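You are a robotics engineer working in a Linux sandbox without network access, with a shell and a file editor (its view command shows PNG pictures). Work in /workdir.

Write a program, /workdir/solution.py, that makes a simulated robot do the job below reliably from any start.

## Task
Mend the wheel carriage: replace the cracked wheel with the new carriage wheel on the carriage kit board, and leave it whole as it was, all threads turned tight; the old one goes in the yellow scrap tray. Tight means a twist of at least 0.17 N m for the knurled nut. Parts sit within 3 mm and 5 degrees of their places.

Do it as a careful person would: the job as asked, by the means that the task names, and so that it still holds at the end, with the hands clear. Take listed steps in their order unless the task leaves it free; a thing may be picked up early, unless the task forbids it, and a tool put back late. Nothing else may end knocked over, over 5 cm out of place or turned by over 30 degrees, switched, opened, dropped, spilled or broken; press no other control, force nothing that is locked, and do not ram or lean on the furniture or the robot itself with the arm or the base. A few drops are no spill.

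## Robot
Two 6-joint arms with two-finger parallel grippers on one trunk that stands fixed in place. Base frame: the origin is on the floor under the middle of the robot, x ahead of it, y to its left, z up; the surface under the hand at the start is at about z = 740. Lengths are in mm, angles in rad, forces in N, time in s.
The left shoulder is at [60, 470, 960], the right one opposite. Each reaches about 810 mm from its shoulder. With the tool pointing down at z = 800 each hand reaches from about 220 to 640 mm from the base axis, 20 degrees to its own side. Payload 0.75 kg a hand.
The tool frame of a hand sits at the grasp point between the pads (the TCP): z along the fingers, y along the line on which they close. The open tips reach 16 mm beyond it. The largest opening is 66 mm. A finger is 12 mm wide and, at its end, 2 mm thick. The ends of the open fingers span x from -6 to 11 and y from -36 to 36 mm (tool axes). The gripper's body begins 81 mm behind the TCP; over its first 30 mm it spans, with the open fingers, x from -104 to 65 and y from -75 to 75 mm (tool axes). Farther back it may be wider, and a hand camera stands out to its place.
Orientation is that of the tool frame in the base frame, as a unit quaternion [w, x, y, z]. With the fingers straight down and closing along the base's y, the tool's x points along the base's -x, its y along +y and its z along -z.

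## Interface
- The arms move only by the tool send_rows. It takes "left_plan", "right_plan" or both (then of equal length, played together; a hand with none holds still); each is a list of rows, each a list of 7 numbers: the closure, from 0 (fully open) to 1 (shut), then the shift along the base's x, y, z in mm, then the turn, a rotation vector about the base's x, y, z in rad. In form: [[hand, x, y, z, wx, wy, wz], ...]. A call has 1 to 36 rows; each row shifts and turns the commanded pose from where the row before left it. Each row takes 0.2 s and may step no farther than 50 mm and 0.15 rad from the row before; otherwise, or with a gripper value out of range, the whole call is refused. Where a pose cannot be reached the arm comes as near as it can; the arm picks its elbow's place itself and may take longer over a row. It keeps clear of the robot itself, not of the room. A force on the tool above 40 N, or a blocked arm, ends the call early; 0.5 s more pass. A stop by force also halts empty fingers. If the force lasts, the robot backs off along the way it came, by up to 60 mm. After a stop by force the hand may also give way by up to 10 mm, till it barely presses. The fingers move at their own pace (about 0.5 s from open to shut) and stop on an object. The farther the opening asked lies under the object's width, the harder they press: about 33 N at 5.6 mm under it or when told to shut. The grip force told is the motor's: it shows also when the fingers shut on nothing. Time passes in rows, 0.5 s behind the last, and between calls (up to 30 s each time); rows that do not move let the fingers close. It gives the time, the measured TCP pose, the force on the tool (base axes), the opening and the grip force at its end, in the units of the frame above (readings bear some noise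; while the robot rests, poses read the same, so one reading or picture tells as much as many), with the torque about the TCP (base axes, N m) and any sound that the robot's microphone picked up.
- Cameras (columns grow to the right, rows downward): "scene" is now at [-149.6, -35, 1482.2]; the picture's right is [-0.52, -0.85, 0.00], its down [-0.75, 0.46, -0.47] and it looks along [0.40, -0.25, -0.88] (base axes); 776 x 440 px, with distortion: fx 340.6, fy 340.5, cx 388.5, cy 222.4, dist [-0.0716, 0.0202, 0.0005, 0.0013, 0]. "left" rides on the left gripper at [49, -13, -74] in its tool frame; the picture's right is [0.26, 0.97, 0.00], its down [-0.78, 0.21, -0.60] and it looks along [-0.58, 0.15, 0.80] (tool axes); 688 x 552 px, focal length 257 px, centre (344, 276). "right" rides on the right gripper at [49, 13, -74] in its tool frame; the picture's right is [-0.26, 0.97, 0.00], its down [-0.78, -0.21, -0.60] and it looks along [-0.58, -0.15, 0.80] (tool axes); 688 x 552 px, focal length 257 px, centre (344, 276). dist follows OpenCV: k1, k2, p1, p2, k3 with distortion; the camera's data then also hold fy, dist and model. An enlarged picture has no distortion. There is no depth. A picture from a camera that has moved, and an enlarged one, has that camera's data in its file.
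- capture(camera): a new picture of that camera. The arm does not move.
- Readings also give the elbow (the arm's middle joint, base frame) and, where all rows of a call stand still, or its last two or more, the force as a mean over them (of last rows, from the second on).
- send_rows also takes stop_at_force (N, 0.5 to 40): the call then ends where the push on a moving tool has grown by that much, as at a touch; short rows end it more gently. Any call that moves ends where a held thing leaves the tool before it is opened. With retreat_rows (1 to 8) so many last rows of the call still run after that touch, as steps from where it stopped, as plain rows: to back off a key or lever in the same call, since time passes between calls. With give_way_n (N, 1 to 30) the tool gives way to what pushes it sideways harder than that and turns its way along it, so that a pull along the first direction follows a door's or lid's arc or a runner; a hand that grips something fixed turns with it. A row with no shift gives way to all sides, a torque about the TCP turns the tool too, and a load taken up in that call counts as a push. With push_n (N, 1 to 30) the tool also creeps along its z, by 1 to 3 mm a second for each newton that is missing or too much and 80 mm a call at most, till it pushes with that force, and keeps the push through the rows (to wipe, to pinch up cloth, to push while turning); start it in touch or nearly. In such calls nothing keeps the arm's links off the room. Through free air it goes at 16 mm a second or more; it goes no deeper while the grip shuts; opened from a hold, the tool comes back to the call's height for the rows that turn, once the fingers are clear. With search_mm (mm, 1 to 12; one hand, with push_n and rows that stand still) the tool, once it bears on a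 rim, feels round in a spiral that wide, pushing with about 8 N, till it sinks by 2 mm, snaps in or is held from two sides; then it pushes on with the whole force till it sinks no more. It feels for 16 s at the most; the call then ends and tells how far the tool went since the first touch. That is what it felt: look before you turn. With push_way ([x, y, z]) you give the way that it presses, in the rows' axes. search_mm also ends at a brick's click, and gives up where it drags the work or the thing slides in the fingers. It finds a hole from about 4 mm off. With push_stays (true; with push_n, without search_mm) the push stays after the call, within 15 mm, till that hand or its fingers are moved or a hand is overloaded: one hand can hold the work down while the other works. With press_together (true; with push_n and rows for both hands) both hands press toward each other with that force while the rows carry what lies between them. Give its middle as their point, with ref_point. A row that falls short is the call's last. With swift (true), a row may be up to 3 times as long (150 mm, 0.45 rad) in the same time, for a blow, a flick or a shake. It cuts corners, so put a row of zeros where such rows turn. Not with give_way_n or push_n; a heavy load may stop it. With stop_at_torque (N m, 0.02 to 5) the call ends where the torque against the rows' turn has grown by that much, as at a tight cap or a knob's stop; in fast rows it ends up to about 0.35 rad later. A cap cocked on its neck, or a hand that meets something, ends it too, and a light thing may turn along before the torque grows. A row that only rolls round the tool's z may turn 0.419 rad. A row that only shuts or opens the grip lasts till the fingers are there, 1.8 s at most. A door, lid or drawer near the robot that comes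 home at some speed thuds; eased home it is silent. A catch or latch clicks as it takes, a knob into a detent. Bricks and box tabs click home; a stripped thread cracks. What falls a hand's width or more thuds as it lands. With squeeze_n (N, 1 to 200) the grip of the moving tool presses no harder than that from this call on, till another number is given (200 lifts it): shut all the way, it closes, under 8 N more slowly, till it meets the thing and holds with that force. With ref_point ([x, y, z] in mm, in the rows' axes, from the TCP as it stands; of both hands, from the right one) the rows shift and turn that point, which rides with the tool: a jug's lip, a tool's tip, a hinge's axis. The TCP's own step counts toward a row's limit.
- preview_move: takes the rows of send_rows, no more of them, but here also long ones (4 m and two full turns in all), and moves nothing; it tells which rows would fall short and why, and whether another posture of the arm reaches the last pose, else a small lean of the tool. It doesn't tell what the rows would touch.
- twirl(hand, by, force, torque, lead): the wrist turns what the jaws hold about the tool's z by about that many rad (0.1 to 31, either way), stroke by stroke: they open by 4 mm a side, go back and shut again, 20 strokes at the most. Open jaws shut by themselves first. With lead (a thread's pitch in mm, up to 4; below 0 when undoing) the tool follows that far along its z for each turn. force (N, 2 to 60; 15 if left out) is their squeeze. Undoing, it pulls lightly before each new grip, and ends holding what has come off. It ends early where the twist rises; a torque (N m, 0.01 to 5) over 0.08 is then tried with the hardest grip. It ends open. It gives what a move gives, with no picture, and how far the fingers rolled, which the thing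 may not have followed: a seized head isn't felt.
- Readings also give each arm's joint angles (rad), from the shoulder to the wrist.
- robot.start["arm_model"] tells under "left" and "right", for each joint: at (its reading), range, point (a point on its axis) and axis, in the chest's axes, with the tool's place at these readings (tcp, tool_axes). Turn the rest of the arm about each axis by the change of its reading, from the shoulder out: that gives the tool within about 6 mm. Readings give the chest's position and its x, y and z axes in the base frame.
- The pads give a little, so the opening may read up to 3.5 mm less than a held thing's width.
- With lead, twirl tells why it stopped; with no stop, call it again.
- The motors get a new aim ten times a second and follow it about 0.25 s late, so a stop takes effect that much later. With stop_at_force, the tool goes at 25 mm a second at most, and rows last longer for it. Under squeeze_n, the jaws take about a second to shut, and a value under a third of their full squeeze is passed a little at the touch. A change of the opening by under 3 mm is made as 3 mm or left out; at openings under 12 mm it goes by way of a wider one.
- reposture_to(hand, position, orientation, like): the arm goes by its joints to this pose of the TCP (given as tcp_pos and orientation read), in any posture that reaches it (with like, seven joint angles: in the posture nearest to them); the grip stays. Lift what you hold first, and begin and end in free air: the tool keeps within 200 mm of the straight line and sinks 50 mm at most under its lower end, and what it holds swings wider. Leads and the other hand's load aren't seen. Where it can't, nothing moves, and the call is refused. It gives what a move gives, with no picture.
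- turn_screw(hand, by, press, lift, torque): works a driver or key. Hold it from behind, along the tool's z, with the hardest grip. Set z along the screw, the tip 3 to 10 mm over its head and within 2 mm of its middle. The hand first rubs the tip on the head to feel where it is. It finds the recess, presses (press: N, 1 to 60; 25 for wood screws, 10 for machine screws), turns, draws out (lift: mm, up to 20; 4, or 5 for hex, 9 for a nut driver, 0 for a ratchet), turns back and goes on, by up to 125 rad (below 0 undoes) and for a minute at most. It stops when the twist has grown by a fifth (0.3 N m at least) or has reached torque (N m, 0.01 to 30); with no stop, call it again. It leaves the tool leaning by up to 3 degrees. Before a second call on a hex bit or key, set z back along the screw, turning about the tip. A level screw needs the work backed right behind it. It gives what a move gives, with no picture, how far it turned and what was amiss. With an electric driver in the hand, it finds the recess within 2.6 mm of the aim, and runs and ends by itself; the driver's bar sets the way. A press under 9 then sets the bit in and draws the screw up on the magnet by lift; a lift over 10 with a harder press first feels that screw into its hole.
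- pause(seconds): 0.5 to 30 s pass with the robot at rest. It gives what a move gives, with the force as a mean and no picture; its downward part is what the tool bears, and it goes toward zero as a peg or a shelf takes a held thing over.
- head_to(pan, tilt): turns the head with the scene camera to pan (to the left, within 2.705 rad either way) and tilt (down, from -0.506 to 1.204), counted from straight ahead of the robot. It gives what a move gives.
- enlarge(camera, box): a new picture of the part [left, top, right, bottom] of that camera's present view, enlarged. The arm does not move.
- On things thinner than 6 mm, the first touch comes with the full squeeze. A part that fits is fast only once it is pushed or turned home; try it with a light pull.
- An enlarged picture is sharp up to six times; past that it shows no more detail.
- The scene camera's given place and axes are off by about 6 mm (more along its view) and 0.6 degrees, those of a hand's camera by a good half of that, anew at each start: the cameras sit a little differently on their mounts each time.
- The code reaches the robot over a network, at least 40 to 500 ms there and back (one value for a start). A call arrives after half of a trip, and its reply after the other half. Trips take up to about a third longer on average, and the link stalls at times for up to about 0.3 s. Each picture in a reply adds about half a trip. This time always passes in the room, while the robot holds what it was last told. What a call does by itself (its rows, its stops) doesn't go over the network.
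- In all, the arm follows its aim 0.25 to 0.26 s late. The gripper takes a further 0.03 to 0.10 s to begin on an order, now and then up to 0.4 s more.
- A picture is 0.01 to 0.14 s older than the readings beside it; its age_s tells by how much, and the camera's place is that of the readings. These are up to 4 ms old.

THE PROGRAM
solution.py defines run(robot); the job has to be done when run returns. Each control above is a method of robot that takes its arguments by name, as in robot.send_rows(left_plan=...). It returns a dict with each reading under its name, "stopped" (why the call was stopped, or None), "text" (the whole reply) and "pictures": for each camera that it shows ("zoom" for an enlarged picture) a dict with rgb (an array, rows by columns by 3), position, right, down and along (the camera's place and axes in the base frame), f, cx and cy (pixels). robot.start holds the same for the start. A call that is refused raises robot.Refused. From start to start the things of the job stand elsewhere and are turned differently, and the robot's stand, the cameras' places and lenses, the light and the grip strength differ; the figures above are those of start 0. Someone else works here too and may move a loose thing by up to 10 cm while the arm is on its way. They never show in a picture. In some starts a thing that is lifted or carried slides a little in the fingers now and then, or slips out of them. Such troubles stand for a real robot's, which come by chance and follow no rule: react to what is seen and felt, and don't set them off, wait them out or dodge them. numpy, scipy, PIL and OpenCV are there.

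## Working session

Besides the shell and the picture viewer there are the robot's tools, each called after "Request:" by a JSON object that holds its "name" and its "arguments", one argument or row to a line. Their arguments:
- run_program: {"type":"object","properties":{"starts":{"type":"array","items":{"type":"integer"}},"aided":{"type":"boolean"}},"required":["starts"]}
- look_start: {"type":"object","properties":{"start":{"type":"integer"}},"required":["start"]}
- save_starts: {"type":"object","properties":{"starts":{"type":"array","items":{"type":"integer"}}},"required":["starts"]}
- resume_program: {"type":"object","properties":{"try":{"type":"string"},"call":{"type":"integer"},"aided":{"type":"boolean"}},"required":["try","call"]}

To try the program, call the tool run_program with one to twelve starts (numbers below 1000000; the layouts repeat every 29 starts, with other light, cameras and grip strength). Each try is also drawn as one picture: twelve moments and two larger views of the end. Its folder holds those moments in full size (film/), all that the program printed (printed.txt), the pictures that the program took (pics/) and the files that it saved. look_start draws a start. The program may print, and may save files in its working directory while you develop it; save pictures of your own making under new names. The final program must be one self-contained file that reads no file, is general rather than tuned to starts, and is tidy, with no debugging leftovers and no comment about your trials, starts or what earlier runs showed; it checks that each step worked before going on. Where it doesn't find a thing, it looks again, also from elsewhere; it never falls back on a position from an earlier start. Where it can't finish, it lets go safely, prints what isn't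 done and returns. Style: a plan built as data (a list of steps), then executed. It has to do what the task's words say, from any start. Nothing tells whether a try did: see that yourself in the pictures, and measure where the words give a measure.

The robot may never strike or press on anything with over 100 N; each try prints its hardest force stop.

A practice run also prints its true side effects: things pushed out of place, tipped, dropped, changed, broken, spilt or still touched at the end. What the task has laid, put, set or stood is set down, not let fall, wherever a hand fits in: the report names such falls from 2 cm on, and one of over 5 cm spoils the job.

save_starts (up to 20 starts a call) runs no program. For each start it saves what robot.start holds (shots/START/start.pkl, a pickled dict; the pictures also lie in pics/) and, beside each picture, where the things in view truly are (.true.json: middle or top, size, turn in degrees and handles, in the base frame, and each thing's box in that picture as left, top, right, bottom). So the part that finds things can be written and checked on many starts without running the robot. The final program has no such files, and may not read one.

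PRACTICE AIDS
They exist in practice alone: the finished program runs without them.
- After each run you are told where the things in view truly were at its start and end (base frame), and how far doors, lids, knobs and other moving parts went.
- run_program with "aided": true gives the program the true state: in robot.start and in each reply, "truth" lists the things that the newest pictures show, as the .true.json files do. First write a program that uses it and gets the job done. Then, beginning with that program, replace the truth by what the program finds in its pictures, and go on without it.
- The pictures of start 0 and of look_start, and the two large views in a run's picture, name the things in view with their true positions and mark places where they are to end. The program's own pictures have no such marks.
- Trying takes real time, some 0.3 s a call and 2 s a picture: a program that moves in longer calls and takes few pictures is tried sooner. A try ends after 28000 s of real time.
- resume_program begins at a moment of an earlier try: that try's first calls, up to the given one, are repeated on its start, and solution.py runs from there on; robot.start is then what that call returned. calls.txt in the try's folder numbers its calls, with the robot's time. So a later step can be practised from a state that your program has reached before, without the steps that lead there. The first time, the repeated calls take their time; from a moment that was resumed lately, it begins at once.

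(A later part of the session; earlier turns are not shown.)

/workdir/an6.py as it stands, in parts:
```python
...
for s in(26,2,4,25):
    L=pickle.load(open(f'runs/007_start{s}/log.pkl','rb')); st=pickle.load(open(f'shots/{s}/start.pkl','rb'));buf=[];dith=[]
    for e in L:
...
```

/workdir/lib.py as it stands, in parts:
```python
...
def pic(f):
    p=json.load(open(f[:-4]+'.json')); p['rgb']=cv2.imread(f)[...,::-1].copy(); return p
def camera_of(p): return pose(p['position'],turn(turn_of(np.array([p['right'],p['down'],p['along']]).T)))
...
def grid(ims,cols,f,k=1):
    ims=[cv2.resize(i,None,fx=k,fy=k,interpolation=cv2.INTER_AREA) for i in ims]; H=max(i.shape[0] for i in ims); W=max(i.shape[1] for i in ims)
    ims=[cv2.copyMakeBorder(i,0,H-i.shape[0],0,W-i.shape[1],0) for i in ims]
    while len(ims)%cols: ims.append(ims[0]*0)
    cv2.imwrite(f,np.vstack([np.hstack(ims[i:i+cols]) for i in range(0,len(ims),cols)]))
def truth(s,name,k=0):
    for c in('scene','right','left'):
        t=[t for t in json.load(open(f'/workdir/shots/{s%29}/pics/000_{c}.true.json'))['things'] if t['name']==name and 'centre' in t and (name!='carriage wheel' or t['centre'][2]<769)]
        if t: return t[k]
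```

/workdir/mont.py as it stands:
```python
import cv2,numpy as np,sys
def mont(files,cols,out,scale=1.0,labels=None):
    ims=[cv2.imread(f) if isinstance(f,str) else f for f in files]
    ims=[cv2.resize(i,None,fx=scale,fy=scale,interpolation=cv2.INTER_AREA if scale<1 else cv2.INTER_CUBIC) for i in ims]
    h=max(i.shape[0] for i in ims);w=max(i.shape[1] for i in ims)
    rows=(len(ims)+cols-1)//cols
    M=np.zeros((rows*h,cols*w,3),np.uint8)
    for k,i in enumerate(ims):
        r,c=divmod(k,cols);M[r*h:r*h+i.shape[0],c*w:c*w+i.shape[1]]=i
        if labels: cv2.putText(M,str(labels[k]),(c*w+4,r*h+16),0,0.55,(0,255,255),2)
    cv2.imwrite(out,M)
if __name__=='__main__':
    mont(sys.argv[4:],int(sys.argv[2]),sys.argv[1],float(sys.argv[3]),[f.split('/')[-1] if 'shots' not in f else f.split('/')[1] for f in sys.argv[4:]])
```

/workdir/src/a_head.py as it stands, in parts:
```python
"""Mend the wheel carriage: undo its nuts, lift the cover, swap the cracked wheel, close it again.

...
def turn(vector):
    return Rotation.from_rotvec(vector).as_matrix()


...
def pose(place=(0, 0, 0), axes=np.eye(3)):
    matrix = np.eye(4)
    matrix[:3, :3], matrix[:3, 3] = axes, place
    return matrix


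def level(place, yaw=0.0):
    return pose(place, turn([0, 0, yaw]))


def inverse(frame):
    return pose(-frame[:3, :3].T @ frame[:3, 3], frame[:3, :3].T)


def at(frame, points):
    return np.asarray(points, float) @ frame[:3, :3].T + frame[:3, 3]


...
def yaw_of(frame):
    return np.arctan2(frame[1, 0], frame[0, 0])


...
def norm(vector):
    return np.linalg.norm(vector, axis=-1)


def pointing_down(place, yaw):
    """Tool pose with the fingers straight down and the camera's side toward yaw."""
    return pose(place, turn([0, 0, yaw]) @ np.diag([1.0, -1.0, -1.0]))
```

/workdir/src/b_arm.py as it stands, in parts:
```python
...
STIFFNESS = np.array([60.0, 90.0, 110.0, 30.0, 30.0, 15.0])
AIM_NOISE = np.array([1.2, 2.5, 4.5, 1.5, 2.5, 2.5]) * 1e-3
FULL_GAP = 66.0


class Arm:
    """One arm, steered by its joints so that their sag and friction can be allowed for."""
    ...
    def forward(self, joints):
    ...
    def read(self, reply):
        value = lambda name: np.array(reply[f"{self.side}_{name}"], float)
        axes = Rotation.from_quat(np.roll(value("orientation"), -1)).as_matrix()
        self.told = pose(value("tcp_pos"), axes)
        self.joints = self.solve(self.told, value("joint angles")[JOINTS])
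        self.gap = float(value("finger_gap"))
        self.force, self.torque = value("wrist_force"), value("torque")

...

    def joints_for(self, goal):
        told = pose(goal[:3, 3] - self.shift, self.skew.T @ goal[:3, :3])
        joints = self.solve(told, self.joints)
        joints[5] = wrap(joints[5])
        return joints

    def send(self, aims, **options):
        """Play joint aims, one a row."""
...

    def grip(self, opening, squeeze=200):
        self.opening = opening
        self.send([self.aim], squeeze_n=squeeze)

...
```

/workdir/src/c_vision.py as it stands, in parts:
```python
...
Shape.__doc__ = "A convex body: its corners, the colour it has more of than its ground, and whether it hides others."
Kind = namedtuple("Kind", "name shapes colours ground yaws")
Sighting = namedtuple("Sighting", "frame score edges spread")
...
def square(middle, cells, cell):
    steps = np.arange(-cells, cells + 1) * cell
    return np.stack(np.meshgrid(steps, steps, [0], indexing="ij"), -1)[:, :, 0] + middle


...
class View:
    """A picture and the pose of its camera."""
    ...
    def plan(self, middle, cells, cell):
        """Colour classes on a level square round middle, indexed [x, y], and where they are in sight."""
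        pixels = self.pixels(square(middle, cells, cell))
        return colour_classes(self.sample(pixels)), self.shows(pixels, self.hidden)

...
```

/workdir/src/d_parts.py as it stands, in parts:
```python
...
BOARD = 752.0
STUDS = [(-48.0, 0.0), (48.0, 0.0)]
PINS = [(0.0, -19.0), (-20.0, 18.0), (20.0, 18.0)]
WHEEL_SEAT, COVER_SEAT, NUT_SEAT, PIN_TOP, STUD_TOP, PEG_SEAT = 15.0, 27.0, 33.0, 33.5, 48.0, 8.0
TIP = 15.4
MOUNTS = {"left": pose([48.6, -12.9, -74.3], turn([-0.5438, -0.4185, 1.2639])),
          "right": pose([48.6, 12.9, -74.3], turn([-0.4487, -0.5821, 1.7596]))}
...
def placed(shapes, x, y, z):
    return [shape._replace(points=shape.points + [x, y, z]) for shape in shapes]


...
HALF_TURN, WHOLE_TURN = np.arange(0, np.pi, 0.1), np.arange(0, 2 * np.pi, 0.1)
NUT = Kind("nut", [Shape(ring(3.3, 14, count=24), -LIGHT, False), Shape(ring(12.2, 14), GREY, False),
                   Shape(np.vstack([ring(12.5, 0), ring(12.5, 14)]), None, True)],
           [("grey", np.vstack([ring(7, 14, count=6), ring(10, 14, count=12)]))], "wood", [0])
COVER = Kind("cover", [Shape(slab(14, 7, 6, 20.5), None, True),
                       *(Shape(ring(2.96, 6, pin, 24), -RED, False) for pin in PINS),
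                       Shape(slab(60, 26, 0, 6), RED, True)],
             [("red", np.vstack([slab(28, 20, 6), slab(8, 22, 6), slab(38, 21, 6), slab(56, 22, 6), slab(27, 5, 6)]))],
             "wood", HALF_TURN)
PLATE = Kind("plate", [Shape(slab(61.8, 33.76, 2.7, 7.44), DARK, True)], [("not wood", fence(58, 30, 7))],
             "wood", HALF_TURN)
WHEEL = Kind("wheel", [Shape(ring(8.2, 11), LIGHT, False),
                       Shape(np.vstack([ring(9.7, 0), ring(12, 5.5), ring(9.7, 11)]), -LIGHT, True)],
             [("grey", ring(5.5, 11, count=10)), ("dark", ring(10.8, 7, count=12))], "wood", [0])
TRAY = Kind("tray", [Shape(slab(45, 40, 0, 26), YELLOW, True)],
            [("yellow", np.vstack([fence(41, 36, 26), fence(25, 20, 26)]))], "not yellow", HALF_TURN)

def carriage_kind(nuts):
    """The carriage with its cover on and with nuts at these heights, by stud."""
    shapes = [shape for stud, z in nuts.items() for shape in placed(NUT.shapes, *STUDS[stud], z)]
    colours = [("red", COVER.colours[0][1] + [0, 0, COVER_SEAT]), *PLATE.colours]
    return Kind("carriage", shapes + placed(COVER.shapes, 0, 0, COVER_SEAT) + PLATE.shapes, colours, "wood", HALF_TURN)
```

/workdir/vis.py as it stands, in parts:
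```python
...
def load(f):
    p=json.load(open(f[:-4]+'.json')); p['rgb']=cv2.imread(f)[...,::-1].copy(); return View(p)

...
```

```bash
cd /workdir && python3 mont.py v/a.png 2 0.7 runs/014_start19/pics/006_zoom.png runs/014_start19/pics/011_zoom.png runs/014_start19/pics/020_zoom.png runs/014_start19/pics/025_zoom.png; python3 -c "
import cv2;print(cv2.imread('v/a.png').shape, cv2.imread('runs/014_start19/pics/011_zoom.png').shape)"; ls runs/015_start26/pics | head -30
```

```text
(772, 1086, 3) (552, 688, 3)
000_left.json
000_left.png
000_right.json
000_right.png
000_scene.json
000_scene.png
005_zoom.json
005_zoom.png
008_zoom.json
008_zoom.png
010_zoom.json
010_zoom.png
017_zoom.json
017_zoom.png
020_zoom.json
020_zoom.png
025_zoom.json
025_zoom.png
029_zoom.json
029_zoom.png
033_zoom.json
033_zoom.png
037_zoom.json
037_zoom.png
041_zoom.json
041_zoom.png
045_zoom.json
045_zoom.png
050_zoom.json
050_zoom.png
```

View /workdir/v/a.png

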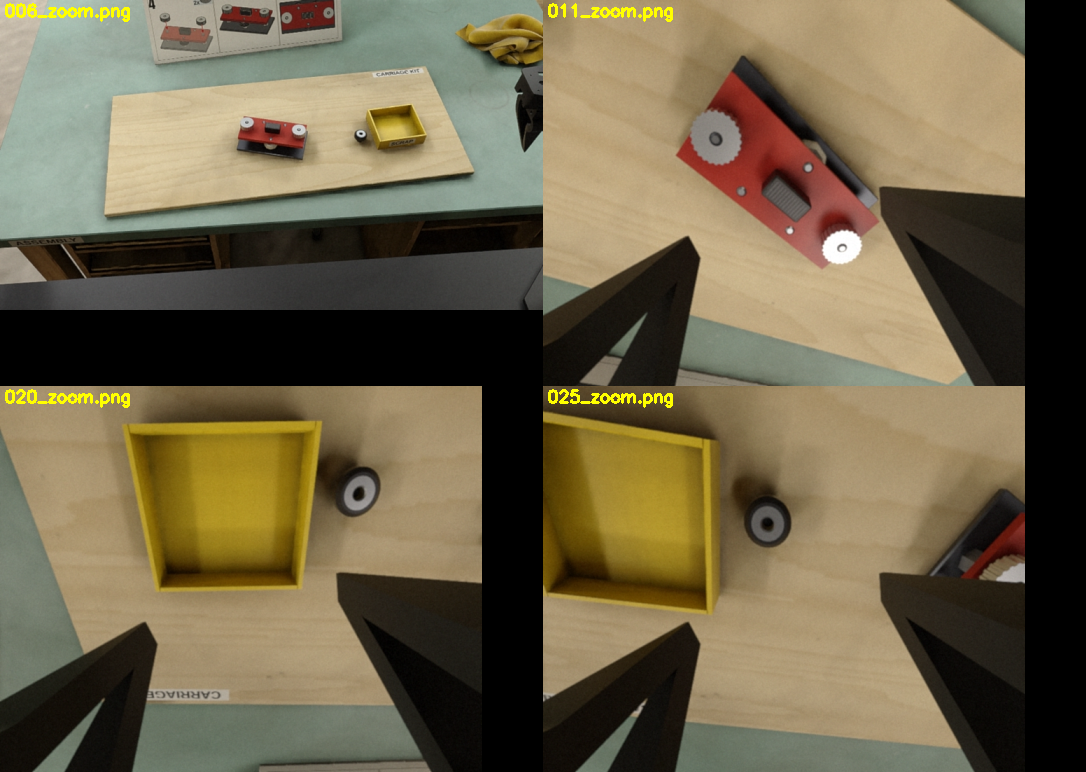

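```bash
cd /workdir && cat t1.py | head -30; cat > t2.py <<'EOF'
from lib import *
def find_board(view):
    cell, cells = 3.0, 150
    middle=np.array([420,-40,BOARD])
    classes, shown = view.plan(middle, cells, cell)
    wood = cv2.morphologyEx(((classes["wood"] > 0.5) & shown).astype(np.uint8), cv2.MORPH_OPEN, np.ones((5, 5)))
    _, labels, sizes, _ = cv2.connectedComponentsWithStats(wood, connectivity=4)
    points = square(middle, cells, cell)[labels == 1 + np.argmax(sizes[1:, cv2.CC_STAT_AREA])]
    return cv2.minAreaRect(points[:, :2].astype(np.float32)), wood
ims=[]
for s in (0,1,7,10,12,15,17,19):
    p=pic(f'runs/014_start{s}/pics/006_zoom.png'); v=View(p,camera_of(p)); r,w=find_board(v); t=truth(s,'carriage kit board'); print(s,np.array([*r[0],*r[1],r[2]]),t['centre'],t['yaw']); ims.append(np.dstack([w*255]*3))
grid(ims,4,'v/a.png')
EOF
python3 t2.py; python3 mont.py v/b.png 3 0.5 shots/{3,9,14,21,24,27}/pics/000_scene.png
```

```text
from lib import *
ims=[]
for s in (0,1,7,10,12,15,17,19):
    p=pic(sorted(glob.glob(f'runs/014_start{s}/pics/*_zoom.png'))[0]); v=View(p,camera_of(p))
    t0=time.time()
    cl,ok=v.plan(np.array([420,-40,BOARD]),230,2.0)
    ims.append((np.stack([cl['grey'],cl['wood']*.5+cl['yellow']*.5,np.maximum(cl['red'],cl['yellow'])],-1)*ok[...,None]*255).astype(np.uint8)[::-1,::-1][100:-100])
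    for kind,tn,z in((carriage_kind({0:33,1:33}),'carriage plate',0),(TRAY,'scrap tray',0),(WHEEL,'carriage wheel',8)):
        f=v.search(kind,np.array([420,-40,BOARD+z]),380)
        g=v.search(kind,f[0][1][:3,3],15)
        t=truth(s,tn); print(s,kind.name,[round(x[0],2) for x in f],round(g[0][0],2),g[0][1][:2,3]-t['centre'][:2],round(np.degrees(wrap(2*(yaw_of(g[0][1])-np.radians(t['yaw'])))/2)),end=' | ')
    print('%.1fs'%(time.time()-t0))
grid(ims,3,'v/a.png')
0 [404.07 -64.36 279.72 654.99   3.01] [412.0, -65.0, 752.0] -88.0
1 [499.9   14.49 285.   660.64   4.65] [501.0, 10.0, 752.0] -86.0Traceback (most recent call last):
  File "/workdir/t2.py", line 12, in <module>
    p=pic(f'runs/014_start{s}/pics/006_zoom.png'); v=View(p,camera_of(p)); r,w=find_board(v); t=truth(s,'carriage kit board'); print(s,np.array([*r[0],*r[1],r[2]]),t['centre'],t['yaw']); ims.append(np.dstack([w*255]*3))
  File "/workdir/lib.py", line 5, in pic
    p=json.load(open(f[:-4]+'.json')); p['rgb']=cv2.imread(f)[...,::-1].copy(); return p
                ~~~~^^^^^^^^^^^^^^^^
FileNotFoundError: [Errno 2] No such file or directory: 'runs/014_start7/pics/006_zoom.json'
```

View /workdir/v/b.png

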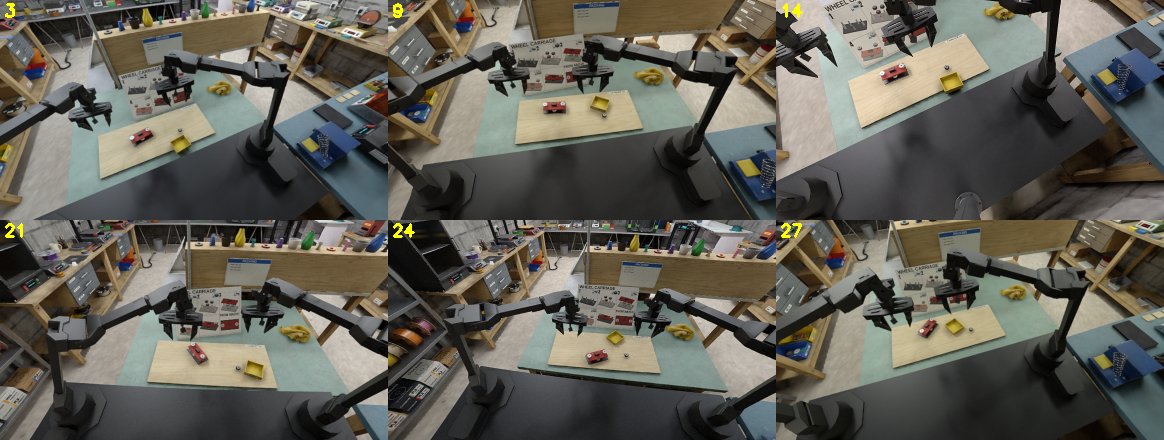

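```bash
cd /workdir && sed -i "s#p=pic(f'runs/014_start{s}/pics/006_zoom.png')#p=pic(sorted(glob.glob(f'runs/014_start{s}/pics/*_zoom.png'))[0])#" t2.py && python3 t2.py; cat runs/015_start26/calls.txt | head -12; sed -n 1,12p runs/015_start26/dev.txt | cut -c1-260
```

```text
0 [404.07 -64.36 279.72 654.99   3.01] [412.0, -65.0, 752.0] -88.0
1 [499.9   14.49 285.   660.64   4.65] [501.0, 10.0, 752.0] -86.0
7 [408.38 -32.88 660.37 280.48  87.66] [412.0, -22.0, 752.0] -93.0
10 [ 408.17 -106.68  283.13  662.67    1.64] [412.0, -100.0, 752.0] -88.0
12 [393.25 -49.92 648.46 274.33  88.39] [406.0, -53.0, 752.0] -91.0
15 [382.92   0.17 280.07 656.61   5.27] [395.0, 2.0, 752.0] -85.0
17 [471. -49. 282. 654.   0.] [484.0, -50.0, 752.0] -90.0
19 [473.96 -74.55 286.25 659.78   3.27] [489.0, -79.0, 752.0] -86.0
1 2.3 s reposture_to
2 4.2 s reposture_to
3 5.6 s head_to
4 6.0 s enlarge
5 11.6 s send_rows
6 11.9 s enlarge
7 14.2 s send_rows
8 14.6 s enlarge
9 23.1 s send_rows
10 24.9 s send_rows
11 26.9 s send_rows
12 28.8 s send_rows
6 t12 mount 0.6379928315412187 178 [-3.14 -2.86 -0.1 ]
6 t12 carriage 0.7945835590362549 [np.float64(0.84), np.float64(0.84), np.float64(0.92), np.float64(0.92)] [381.57 -22.47 752.26] [0.21 0.16 0.31 0.01 0.01 0.  ]
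8 t14 carriage 0.8309888243675232 [np.float64(0.85), np.float64(0.86), np.float64(0.92), np.float64(0.92)] [375.24 -22.79 752.94] [0.2  0.16 0.31 0.01 0.01 0.  ]
13 t29 above nut 0.96 in carriage [47.8   0.15 33.16] in tool [ 1.26  0.07 41.13] carr 0.94 352 [374.67 -21.99 752.3 ] [  0.64   0.07 -89.88] roll 2.89 [('carriage', [376.0, -31.0, 776.0], -90.0), ('knurled ', [376.0, 17.0, 792.0], -90.0), ('knurled ', [376.0,
16 t34 at nut 0.95 in carriage [47.88  0.08 33.09] in tool [ 0.12  0.59 18.24] carr 0.93 297 [374.39 -22.   752.3 ] [  0.55   0.03 -89.75] roll 2.89 [('carriage', [376.0, -31.0, 776.0], -90.0), ('knurled ', [376.0, 17.0, 792.0], -90.0), ('knurled ', [376.0, -7
17 t36 gap 22.9 33.1
18 t39 rolled [0.6 0.  0.9] [2.2 4.5 0.7] [-0.12 -0.08 -0.09] 22.9
19 t39 held nut 0.91 in carriage [48.17 -0.35 33.42] in tool [-0.17 -0.12 18.66] carr 0.94 353 [374.28 -22.22 751.94] [ -0.81   0.05 -89.66] roll -2.83 [('carriage', [376.0, -31.0, 776.0], -90.0), ('knurled ', [376.0, 17.0, 792.0], -90.0), ('knurled ', [376.0,
22 t45 open nut 0.97 in carriage [47.94  0.01 33.8 ] in tool [ 0.37 -0.13 18.8 ] carr 0.95 300 [374.15 -21.92 752.49] [  0.7   -0.01 -89.25] roll 2.83 [('carriage', [376.0, -31.0, 776.0], -90.0), ('knurled ', [376.0, 17.0, 792.0], -90.0), ('knurled ', [376.0, 
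23 t47 gap 23.4 12.1
24 t51 rolled [0.1 0.2 0.6] [1.6 0.3 1.9] [-0.06  0.09 -0.1 ] 23.4
25 t51 held nut 0.92 in carriage [48.34 -0.51 34.04] in tool [-0.14 -0.05 19.21] carr 0.94 348 [374.64 -21.91 751.93] [ -0.72   0.08 -89.81] roll -2.83 [('carriage', [376.0, -31.0, 776.0], -90.0), ('knurled ', [376.0, 17.0, 792.0], -90.0), ('knurled ', [376.0,
```

```bash
cd /workdir && cp -r src v/src_old && python3 - <<'EOF'
import re
s=open('src/b_arm.py').read()
s=s.replace("FULL_GAP = 66.0\n","FULL_GAP, TIP, WRIST = 66.0, 15.4, 200.0\nEASY_REACH, FULL_REACH = 555.0, 590.0\n")
s=s.replace('''    def joints_for(self, goal):''','''    def span(self, place):
        """How far out from the shoulder a place lies."""
        return norm((place - self.shoulder)[..., :2])

    def yaw_for(self, place, roll=0.0):
        """The tool's yaw over a place with the last joint at this angle."""
        return np.arctan2(*(self.shoulder - place)[1::-1]) - roll

    def stance(self, place, yaw):
        """Tool pose with the finger tips at place: upright, or leaning where the arm is too short for that."""
        lean = np.arcsin(np.clip((self.span(place) - FULL_REACH) / (WRIST + TIP), 0, 0.65))
        axes = turn(np.cross(place - self.shoulder, [0, 0, lean / self.span(place)])) @ pointing_down(place, yaw)[:3, :3]
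        return pose(place - TIP * axes[:, 2], axes)

    def joints_for(self, goal):''')
s=s.replace('''    def grip(self, opening''','''    def press(self, newtons):
        """Bear down with this force on what the tool touches."""
        sag, friction = self.drag.T
        strain = self.forward(self.joints)[1][2] * -newtons / 1000 / STIFFNESS
        strain[1] += np.sign(strain[1]) * friction[1]
        self.send([self.joints + sag + 0.5 * strain, self.joints + sag + strain])

    def grip(self, opening''')
open('src/b_arm.py','w').write(s)
s=open('src/d_parts.py').read()
s=s.replace("TIP = 15.4\n","")
s=s[:s.index("def carriage_kind")]
s+='''OLD_WHEEL = WHEEL

Part = namedtuple("Part", "kind half height width tips post")
Part.__doc__ = """Half its length and breadth, its height, the width that the fingers close on, how high over
its foot their tips grip it, and how high the post that it goes on stands over the board."""
PARTS = {"first nut": Part(NUT, (12, 12), 14, 24, 3.5, STUD_TOP),
         "second nut": Part(NUT, (12, 12), 14, 24, 3.5, STUD_TOP),
         "cover": Part(COVER, (60, 26), 21, 14, 9, STUD_TOP),
         "cracked wheel": Part(OLD_WHEEL, (12, 12), 11, 24, 2, PIN_TOP),
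         "new wheel": Part(WHEEL, (12, 12), 22, 24, 2, PIN_TOP),
         "carriage": Part(PLATE, (62, 34), 48, 14, 36, 0),
         "tray": Part(TRAY, (45, 40), 26, 0, 0, 0)}
'''
open('src/d_parts.py','w').write(s)
EOF
cat > src/e_bench.py <<'EOF'


# ---------------------------------------------------------------- where things are

def footprint(name):
    length, breadth = PARTS[name].half
    return np.array([(i * length, j * breadth, 0) for i in np.linspace(-1, 1, 7) for j in np.linspace(-1, 1, 5)])


def oblong(name):
    return PARTS[name].half[0] > PARTS[name].half[1]


class Bench:
    """The board, the poses of the things lying on it, and those of the parts on the carriage in its frame."""

    def __init__(self):
        self.board, self.board_half, self.places = None, None, {}
        self.seats = {"first nut": (*STUDS[0], NUT_SEAT), "second nut": (*STUDS[1], NUT_SEAT),
                      "cover": (0, 0, COVER_SEAT),
                      "cracked wheel": (*PINS[0], WHEEL_SEAT), "new wheel": (*PINS[0], WHEEL_SEAT)}
        self.fitted = {name: pose(seat) for name, seat in self.seats.items() if name != "new wheel"}

    def place(self, name):
        return self.places["carriage"] @ self.fitted[name] if name in self.fitted else self.places[name]

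    def kind(self, name, without=None):
        """How a thing looks at present."""
        if name != "carriage":
            return PARTS[name].kind
        parts = [part for part in PARTS if part in self.fitted and part != without and "wheel" not in part]
        shapes = [shape for part in parts for shape in placed(PARTS[part].kind.shapes, *self.fitted[part][:3, 3])]
        colours = [("red", COVER.colours[0][1] + [0, 0, COVER_SEAT])] if "cover" in parts else []
        return Kind(shapes + PLATE.shapes, colours + PLATE.colours, "wood", HALF_TURN)

    def gap(self, name, points):
        """How far points lie from a thing, seen from above."""
        return norm(np.maximum(np.abs(at(inverse(self.places[name]), points)[..., :2]) - PARTS[name].half, 0))

    def inset(self, points):
        """How far inside the board's rim points lie."""
        return (self.board_half - np.abs(at(inverse(self.board), points)[..., :2])).min(axis=-1)

    def tallest(self, points, without):
        return max([PARTS[name].height for name in self.places
                    if name != without and self.gap(name, points).min() < 18], default=0)

    def free_spot(self, name, near, arms, reach, handles=((0, 0, 0),)):
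        """The best pose on the board near another for a thing whose handles these arms are to reach, and its cost."""
        spots = square([*near[:2, 3], BOARD], 50, 5.0).reshape(-1, 1, 3)
        turned = level((0, 0, 0), yaw_of(near))
        outline, room = spots + at(turned, footprint(name)), 24 if oblong(name) else 34
        short = [room - self.gap(other, outline) for other in self.places if other != name]
        short += [22 - self.inset(outline)] + [arm.span(spots + at(turned, handles)) - reach for arm in arms]
        cost = norm(spots[:, 0, :2] - near[:2, 3]) + 10 * sum(np.maximum(part.max(axis=1), 0) for part in short)
        return level(spots[np.argmin(cost), 0], yaw_of(near)), cost.min()
EOF
sed -i 's/Kind("[a-z]*", /Kind(/' src/d_parts.py && sed -i 's/"name shapes colours ground yaws"/"shapes colours ground yaws"/' src/c_vision.py && rm src/e_job.py
cat > t3.py <<'EOF'
from lib import *
class R: pass
for s in range(29):
    r=R(); r.start=pickle.load(open(f'shots/{s}/start.pkl','rb')); A={k:Arm(r,k) for k in('left','right')}
    b=Bench(); T=lambda n:(lambda t:level([*t['centre'][:2],BOARD],np.radians(t['yaw'])))(truth(s,n))
    b.board=T('carriage kit board'); b.board_half=np.array([330,140]); b.places={'carriage':T('carriage plate'),'tray':T('scrap tray'),'new wheel':T('carriage wheel')}
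    C=b.places['carriage']; H=[(*x,0) for x in STUDS]
    o={k:b.free_spot('carriage',C,[a],EASY_REACH,H) for k,a in A.items()}
    k=min(o,key=lambda k:o[k][1]+(50 if k=='left' else 0)+(1000 if A[k].span(C[:3,3])>598 else 0)); a=A[k]
    print(s,k,'span %.0f'%a.span(C[:3,3]),'shift',(o[k][0]-C)[:2,3],'cost %.0f'%o[k][1],end=' | ')
    b.places['carriage']=o[k][0]
    for n in('first nut','second nut','cover'):
        p,c=b.free_spot(n,b.place(n),[a],EASY_REACH); d=norm((p-b.place(n))[:2,3]); del b.fitted[n]; b.places[n]=p; print('%.0f/%.0f'%(d,c),end=' ')
    print('| tray %.0f %.0f'%tuple(x.span(b.places['tray'][:3,3]) for x in A.values()),'peg %.0f %.0f'%tuple(x.span(b.places['new wheel'][:3,3]) for x in A.values()),end=' ')
    if k=='left': p,c=b.free_spot('cracked wheel',b.place('cracked wheel'),list(A.values()),580); print('relay',p[:2,3],'%.0f/%.0f'%(norm((p-b.place('cracked wheel'))[:2,3]),c),end='')
    print()
EOF
python3 t3.py
```

```text
0 right span 586 shift [-25. -35.] cost 43 | 65/65 60/60 78/137 | tray 827 353 peg 748 413 
1 left span 542 shift [ 5. 15.] cost 16 | 60/60 133/133 0/240 | tray 841 536 peg 729 531 relay [397.64  -3.27] 108/163
2 left span 557 shift [-20.  25.] cost 32 | 60/60 131/131 123/123 | tray 762 375 peg 690 443 relay [300.15 -59.5 ] 106/151
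3 left span 555 shift [-30.  30.] cost 42 | 61/61 81/81 85/85 | tray 647 401 peg 714 434 relay [352.35 -30.63] 113/113
4 left span 568 shift [-15.  50.] cost 52 | 60/60 117/118 0/240 | tray 684 424 peg 789 434 relay [347.14 -44.68] 105/234
5 left span 581 shift [-40.  35.] cost 53 | 61/61 75/90 135/185 | tray 738 610 peg 747 452 relay [406.65 -16.08] 110/319
6 left span 559 shift [-15.  15.] cost 21 | 60/60 68/68 85/85 | tray 788 470 peg 729 417 relay [315.92  45.33] 130/130
7 right span 581 shift [-20. -35.] cost 41 | 143/151 60/60 150/150 | tray 555 504 peg 700 436 
8 right span 515 shift [0. 5.] cost 6 | 61/63 60/60 0/240 | tray 776 368 peg 704 441 
9 left span 574 shift [-35.  40.] cost 53 | 60/60 80/80 97/97 | tray 779 447 peg 747 381 relay [358.14 -21.68] 109/110
10 right span 509 shift [0. 0.] cost 0 | 74/74 60/60 166/167 | tray 655 447 peg 779 391 
11 left span 511 shift [0. 5.] cost 5 | 60/60 81/81 103/103 | tray 664 518 peg 713 424 relay [332.33  27.8 ] 64/64
12 right span 571 shift [-25. -35.] cost 43 | 79/79 61/61 110/171 | tray 791 332 peg 727 410 
13 left span 582 shift [-55.  55.] cost 78 | 61/61 81/81 85/85 | tray 602 482 peg 734 428 relay [333.88  42.29] 92/210
14 left span 581 shift [-40.  45.] cost 60 | 60/60 80/80 101/101 | tray 676 378 peg 729 426 relay [385.01  -7.34] 113/113
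15 left span 520 shift [0. 0.] cost 0 | 60/60 64/64 85/85 | tray 674 547 peg 684 450 relay [293.92  34.33] 123/123
16 right span 441 shift [0. 0.] cost 0 | 60/61 78/78 85/85 | tray 824 482 peg 785 378 
17 right span 543 shift [ -5. -30.] cost 30 | 113/113 63/63 167/167 | tray 702 694 peg 762 475 
18 left span 564 shift [-25.  20.] cost 32 | 60/60 81/81 100/119 | tray 589 510 peg 760 430 relay [325.15  41.5 ] 112/327
19 right span 579 shift [-35. -60.] cost 69 | 99/99 60/96 0/240 | tray 868 453 peg 798 469 
20 right span 592 shift [-20. -45.] cost 49 | 63/72 81/81 218/220 | tray 746 560 peg 735 418 
21 right span 587 shift [-50. -60.] cost 78 | 81/81 61/61 85/85 | tray 821 310 peg 745 367 
22 right span 569 shift [-30. -50.] cost 58 | 81/81 78/78 213/213 | tray 764 522 peg 743 406 
23 right span 588 shift [-60. -55.] cost 81 | 81/81 82/82 0/240 | tray 801 484 peg 751 407 
24 right span 552 shift [ 10. -35.] cost 36 | 156/156 111/112 0/240 | tray 762 587 peg 743 441 
25 left span 531 shift [-5. 20.] cost 21 | 60/60 103/105 140/140 | tray 737 577 peg 719 464 relay [345.05 -41.33] 105/199
26 right span 541 shift [-10. -25.] cost 27 | 80/80 86/87 220/220 | tray 751 523 peg 712 419 
27 left span 574 shift [-50.  45.] cost 67 | 60/60 82/82 86/86 | tray 675 526 peg 727 427 relay [319.56  48.56] 92/92
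28 right span 530 shift [-45.   5.] cost 75 | 81/81 91/91 134/237 | tray 802 429 peg 690 439 
```

```bash
cd /workdir && python3 - <<'EOF'
s=open('src/e_bench.py').read()
a=s.index("    def gap(self"); b=s.index("    def inset(")
s=s[:a]+'''    def gap(self, name, points):
        """How far points lie from a thing, seen from above; below zero within it."""
        beyond = np.abs(at(inverse(self.places[name]), points)[..., :2]) - PARTS[name].half
        return norm(np.maximum(beyond, 0)) + np.minimum(beyond.max(axis=-1), 0)

'''+s[b:]
a=s.index("    def free_spot(")
s=s[:a]+'''    def free_spot(self, name, near, arms, reach, handles=((0, 0, 0),), turns=(0,)):
        """The cost and pose of the best spot on the board near a pose, where these arms reach the thing's handles."""
        spots, choices = square([*near[:2, 3], BOARD], 45, 6.0).reshape(-1, 1, 3), []
        for angle in turns:
            turned = level((0, 0, 0), yaw_of(near) + angle)
            outline, room = spots + at(turned, footprint(name)), 22 if oblong(name) else 32
            lacks = [room - self.gap(other, outline) for other in self.places if other != name]
            lacks += [22 - self.inset(outline)] + [arm.span(spots + at(turned, handles)) - reach for arm in arms]
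            cost = sum(np.maximum(lack.max(axis=1) + 3, 3) ** 2 - 9 for lack in lacks)
            cost += norm(spots[:, 0, :2] - near[:2, 3]) + 30 * abs(angle)
            choices.append((cost.min(), pose(spots[np.argmin(cost), 0]) @ turned))
        return min(choices, key=lambda choice: choice[0])
'''
open('src/e_bench.py','w').write(s)
s=open('t3.py').read()
s=s.replace("o={k:b.free_spot('carriage',C,[a],EASY_REACH,H) for","o={k:b.free_spot('carriage',C,[a],EASY_REACH,H)[::-1] for")
s=s.replace("p,c=b.free_spot(n,b.place(n),[a],EASY_REACH);","c,p=b.free_spot(n,pose([0,np.sign(a.shoulder[1])*60,0])@b.place(n),[a],EASY_REACH,turns=(0,-.4,.4,-.8,.8) if n=='cover' else (0,));").replace("p,c=b.free_spot('cr","c,p=b.free_spot('cr")
s=s.replace("    if k=='left': c,p","    if k=='left': c,p").replace("print('relay',p[:2,3],","print('relay',p[:2,3].round(),'%.0f %.0f'%(b.inset(p[:3,3]),min(b.gap(n,p[:3,3]) for n in b.places)),'%.0f %.0f'%tuple(x.span(p[:3,3]) for x in A.values()),").replace("print('| tray","0 and print('| tray")
open('t3.py','w').write(s)
EOF
python3 t3.py
```

```text
0 right span 586 shift [-24. -36.] cost 43 | 95/42 72/13 220/164 
1 left span 542 shift [ 6. 18.] cost 19 | 66/6 130/72 150/108 relay [400.  -3.] 38 46 582 577 111/133
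2 right span 572 shift [-30. -54.] cost 82 | 100/59 63/36 149/120 
3 left span 555 shift [-30.  30.] cost 42 | 60/0 98/67 134/86 relay [323.  43.] 49 45 501 577 65/65
4 left span 568 shift [-18.  48.] cost 51 | 60/0 119/92 149/144 relay [342. -44.] 31 41 586 511 103/266
5 left span 581 shift [-30.  42.] cost 52 | 60/0 98/63 128/111 relay [387.  -1.] 73 44 573 572 106/106
6 left span 559 shift [-18.  12.] cost 22 | 66/6 97/54 137/121 relay [380.   6.] 111 45 563 574 107/107
7 right span 581 shift [-30. -30.] cost 42 | 156/99 63/18 169/131 
8 right span 515 shift [0. 6.] cost 6 | 93/38 67/30 166/161 
9 left span 574 shift [-24.  48.] cost 54 | 60/0 94/72 128/173 relay [387. -11.] 136 41 581 564 103/177
10 right span 509 shift [0. 0.] cost 0 | 156/96 81/54 192/150 
11 left span 511 shift [-6.  0.] cost 6 | 73/17 93/38 137/97 relay [329.  26.] 60 44 519 564 59/59
12 right span 571 shift [-24. -36.] cost 43 | 89/66 60/0 201/146 
13 left span 582 shift [-54.  54.] cost 76 | 72/17 93/38 91/148 relay [333.  11.] 36 24 534 553 115/1034
14 left span 581 shift [-30.  54.] cost 62 | 60/0 98/78 123/170 relay [408.  -2.] 132 34 587 583 115/386
15 left span 520 shift [0. 0.] cost 0 | 66/6 97/54 137/80 relay [309.  51.] 59 49 487 578 102/102
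16 right span 441 shift [0. 0.] cost 0 | 108/90 75/36 111/161 
17 right span 543 shift [ -6. -30.] cost 31 | 110/80 63/18 162/121 
18 left span 564 shift [-24.  24.] cost 34 | 66/6 100/59 128/265 relay [325.  45.] 40 46 500 580 113/119
19 right span 579 shift [-36. -60.] cost 70 | 98/63 57/33 178/157 
20 right span 592 shift [-24. -42.] cost 49 | 89/38 81/54 207/169 
21 right span 587 shift [-36. -72.] cost 80 | 86/30 67/32 133/90 
22 right span 569 shift [-42. -42.] cost 59 | 79/106 68/46 221/163 
23 right span 588 shift [-60. -54.] cost 81 | 82/30 80/25 240/180 
24 right span 552 shift [ 12. -36.] cost 38 | 145/91 103/65 222/174 
25 left span 531 shift [-6. 18.] cost 19 | 60/0 111/78 150/105 relay [342. -40.] 32 39 583 514 103/209
26 right span 541 shift [-12. -24.] cost 27 | 92/79 89/66 216/156 
27 left span 574 shift [-48.  48.] cost 68 | 73/17 93/38 132/124 relay [354.  31.] 81 66 529 580 82/83
28 right span 530 shift [-42.   6.] cost 68 | 97/47 68/30 140/138 
```

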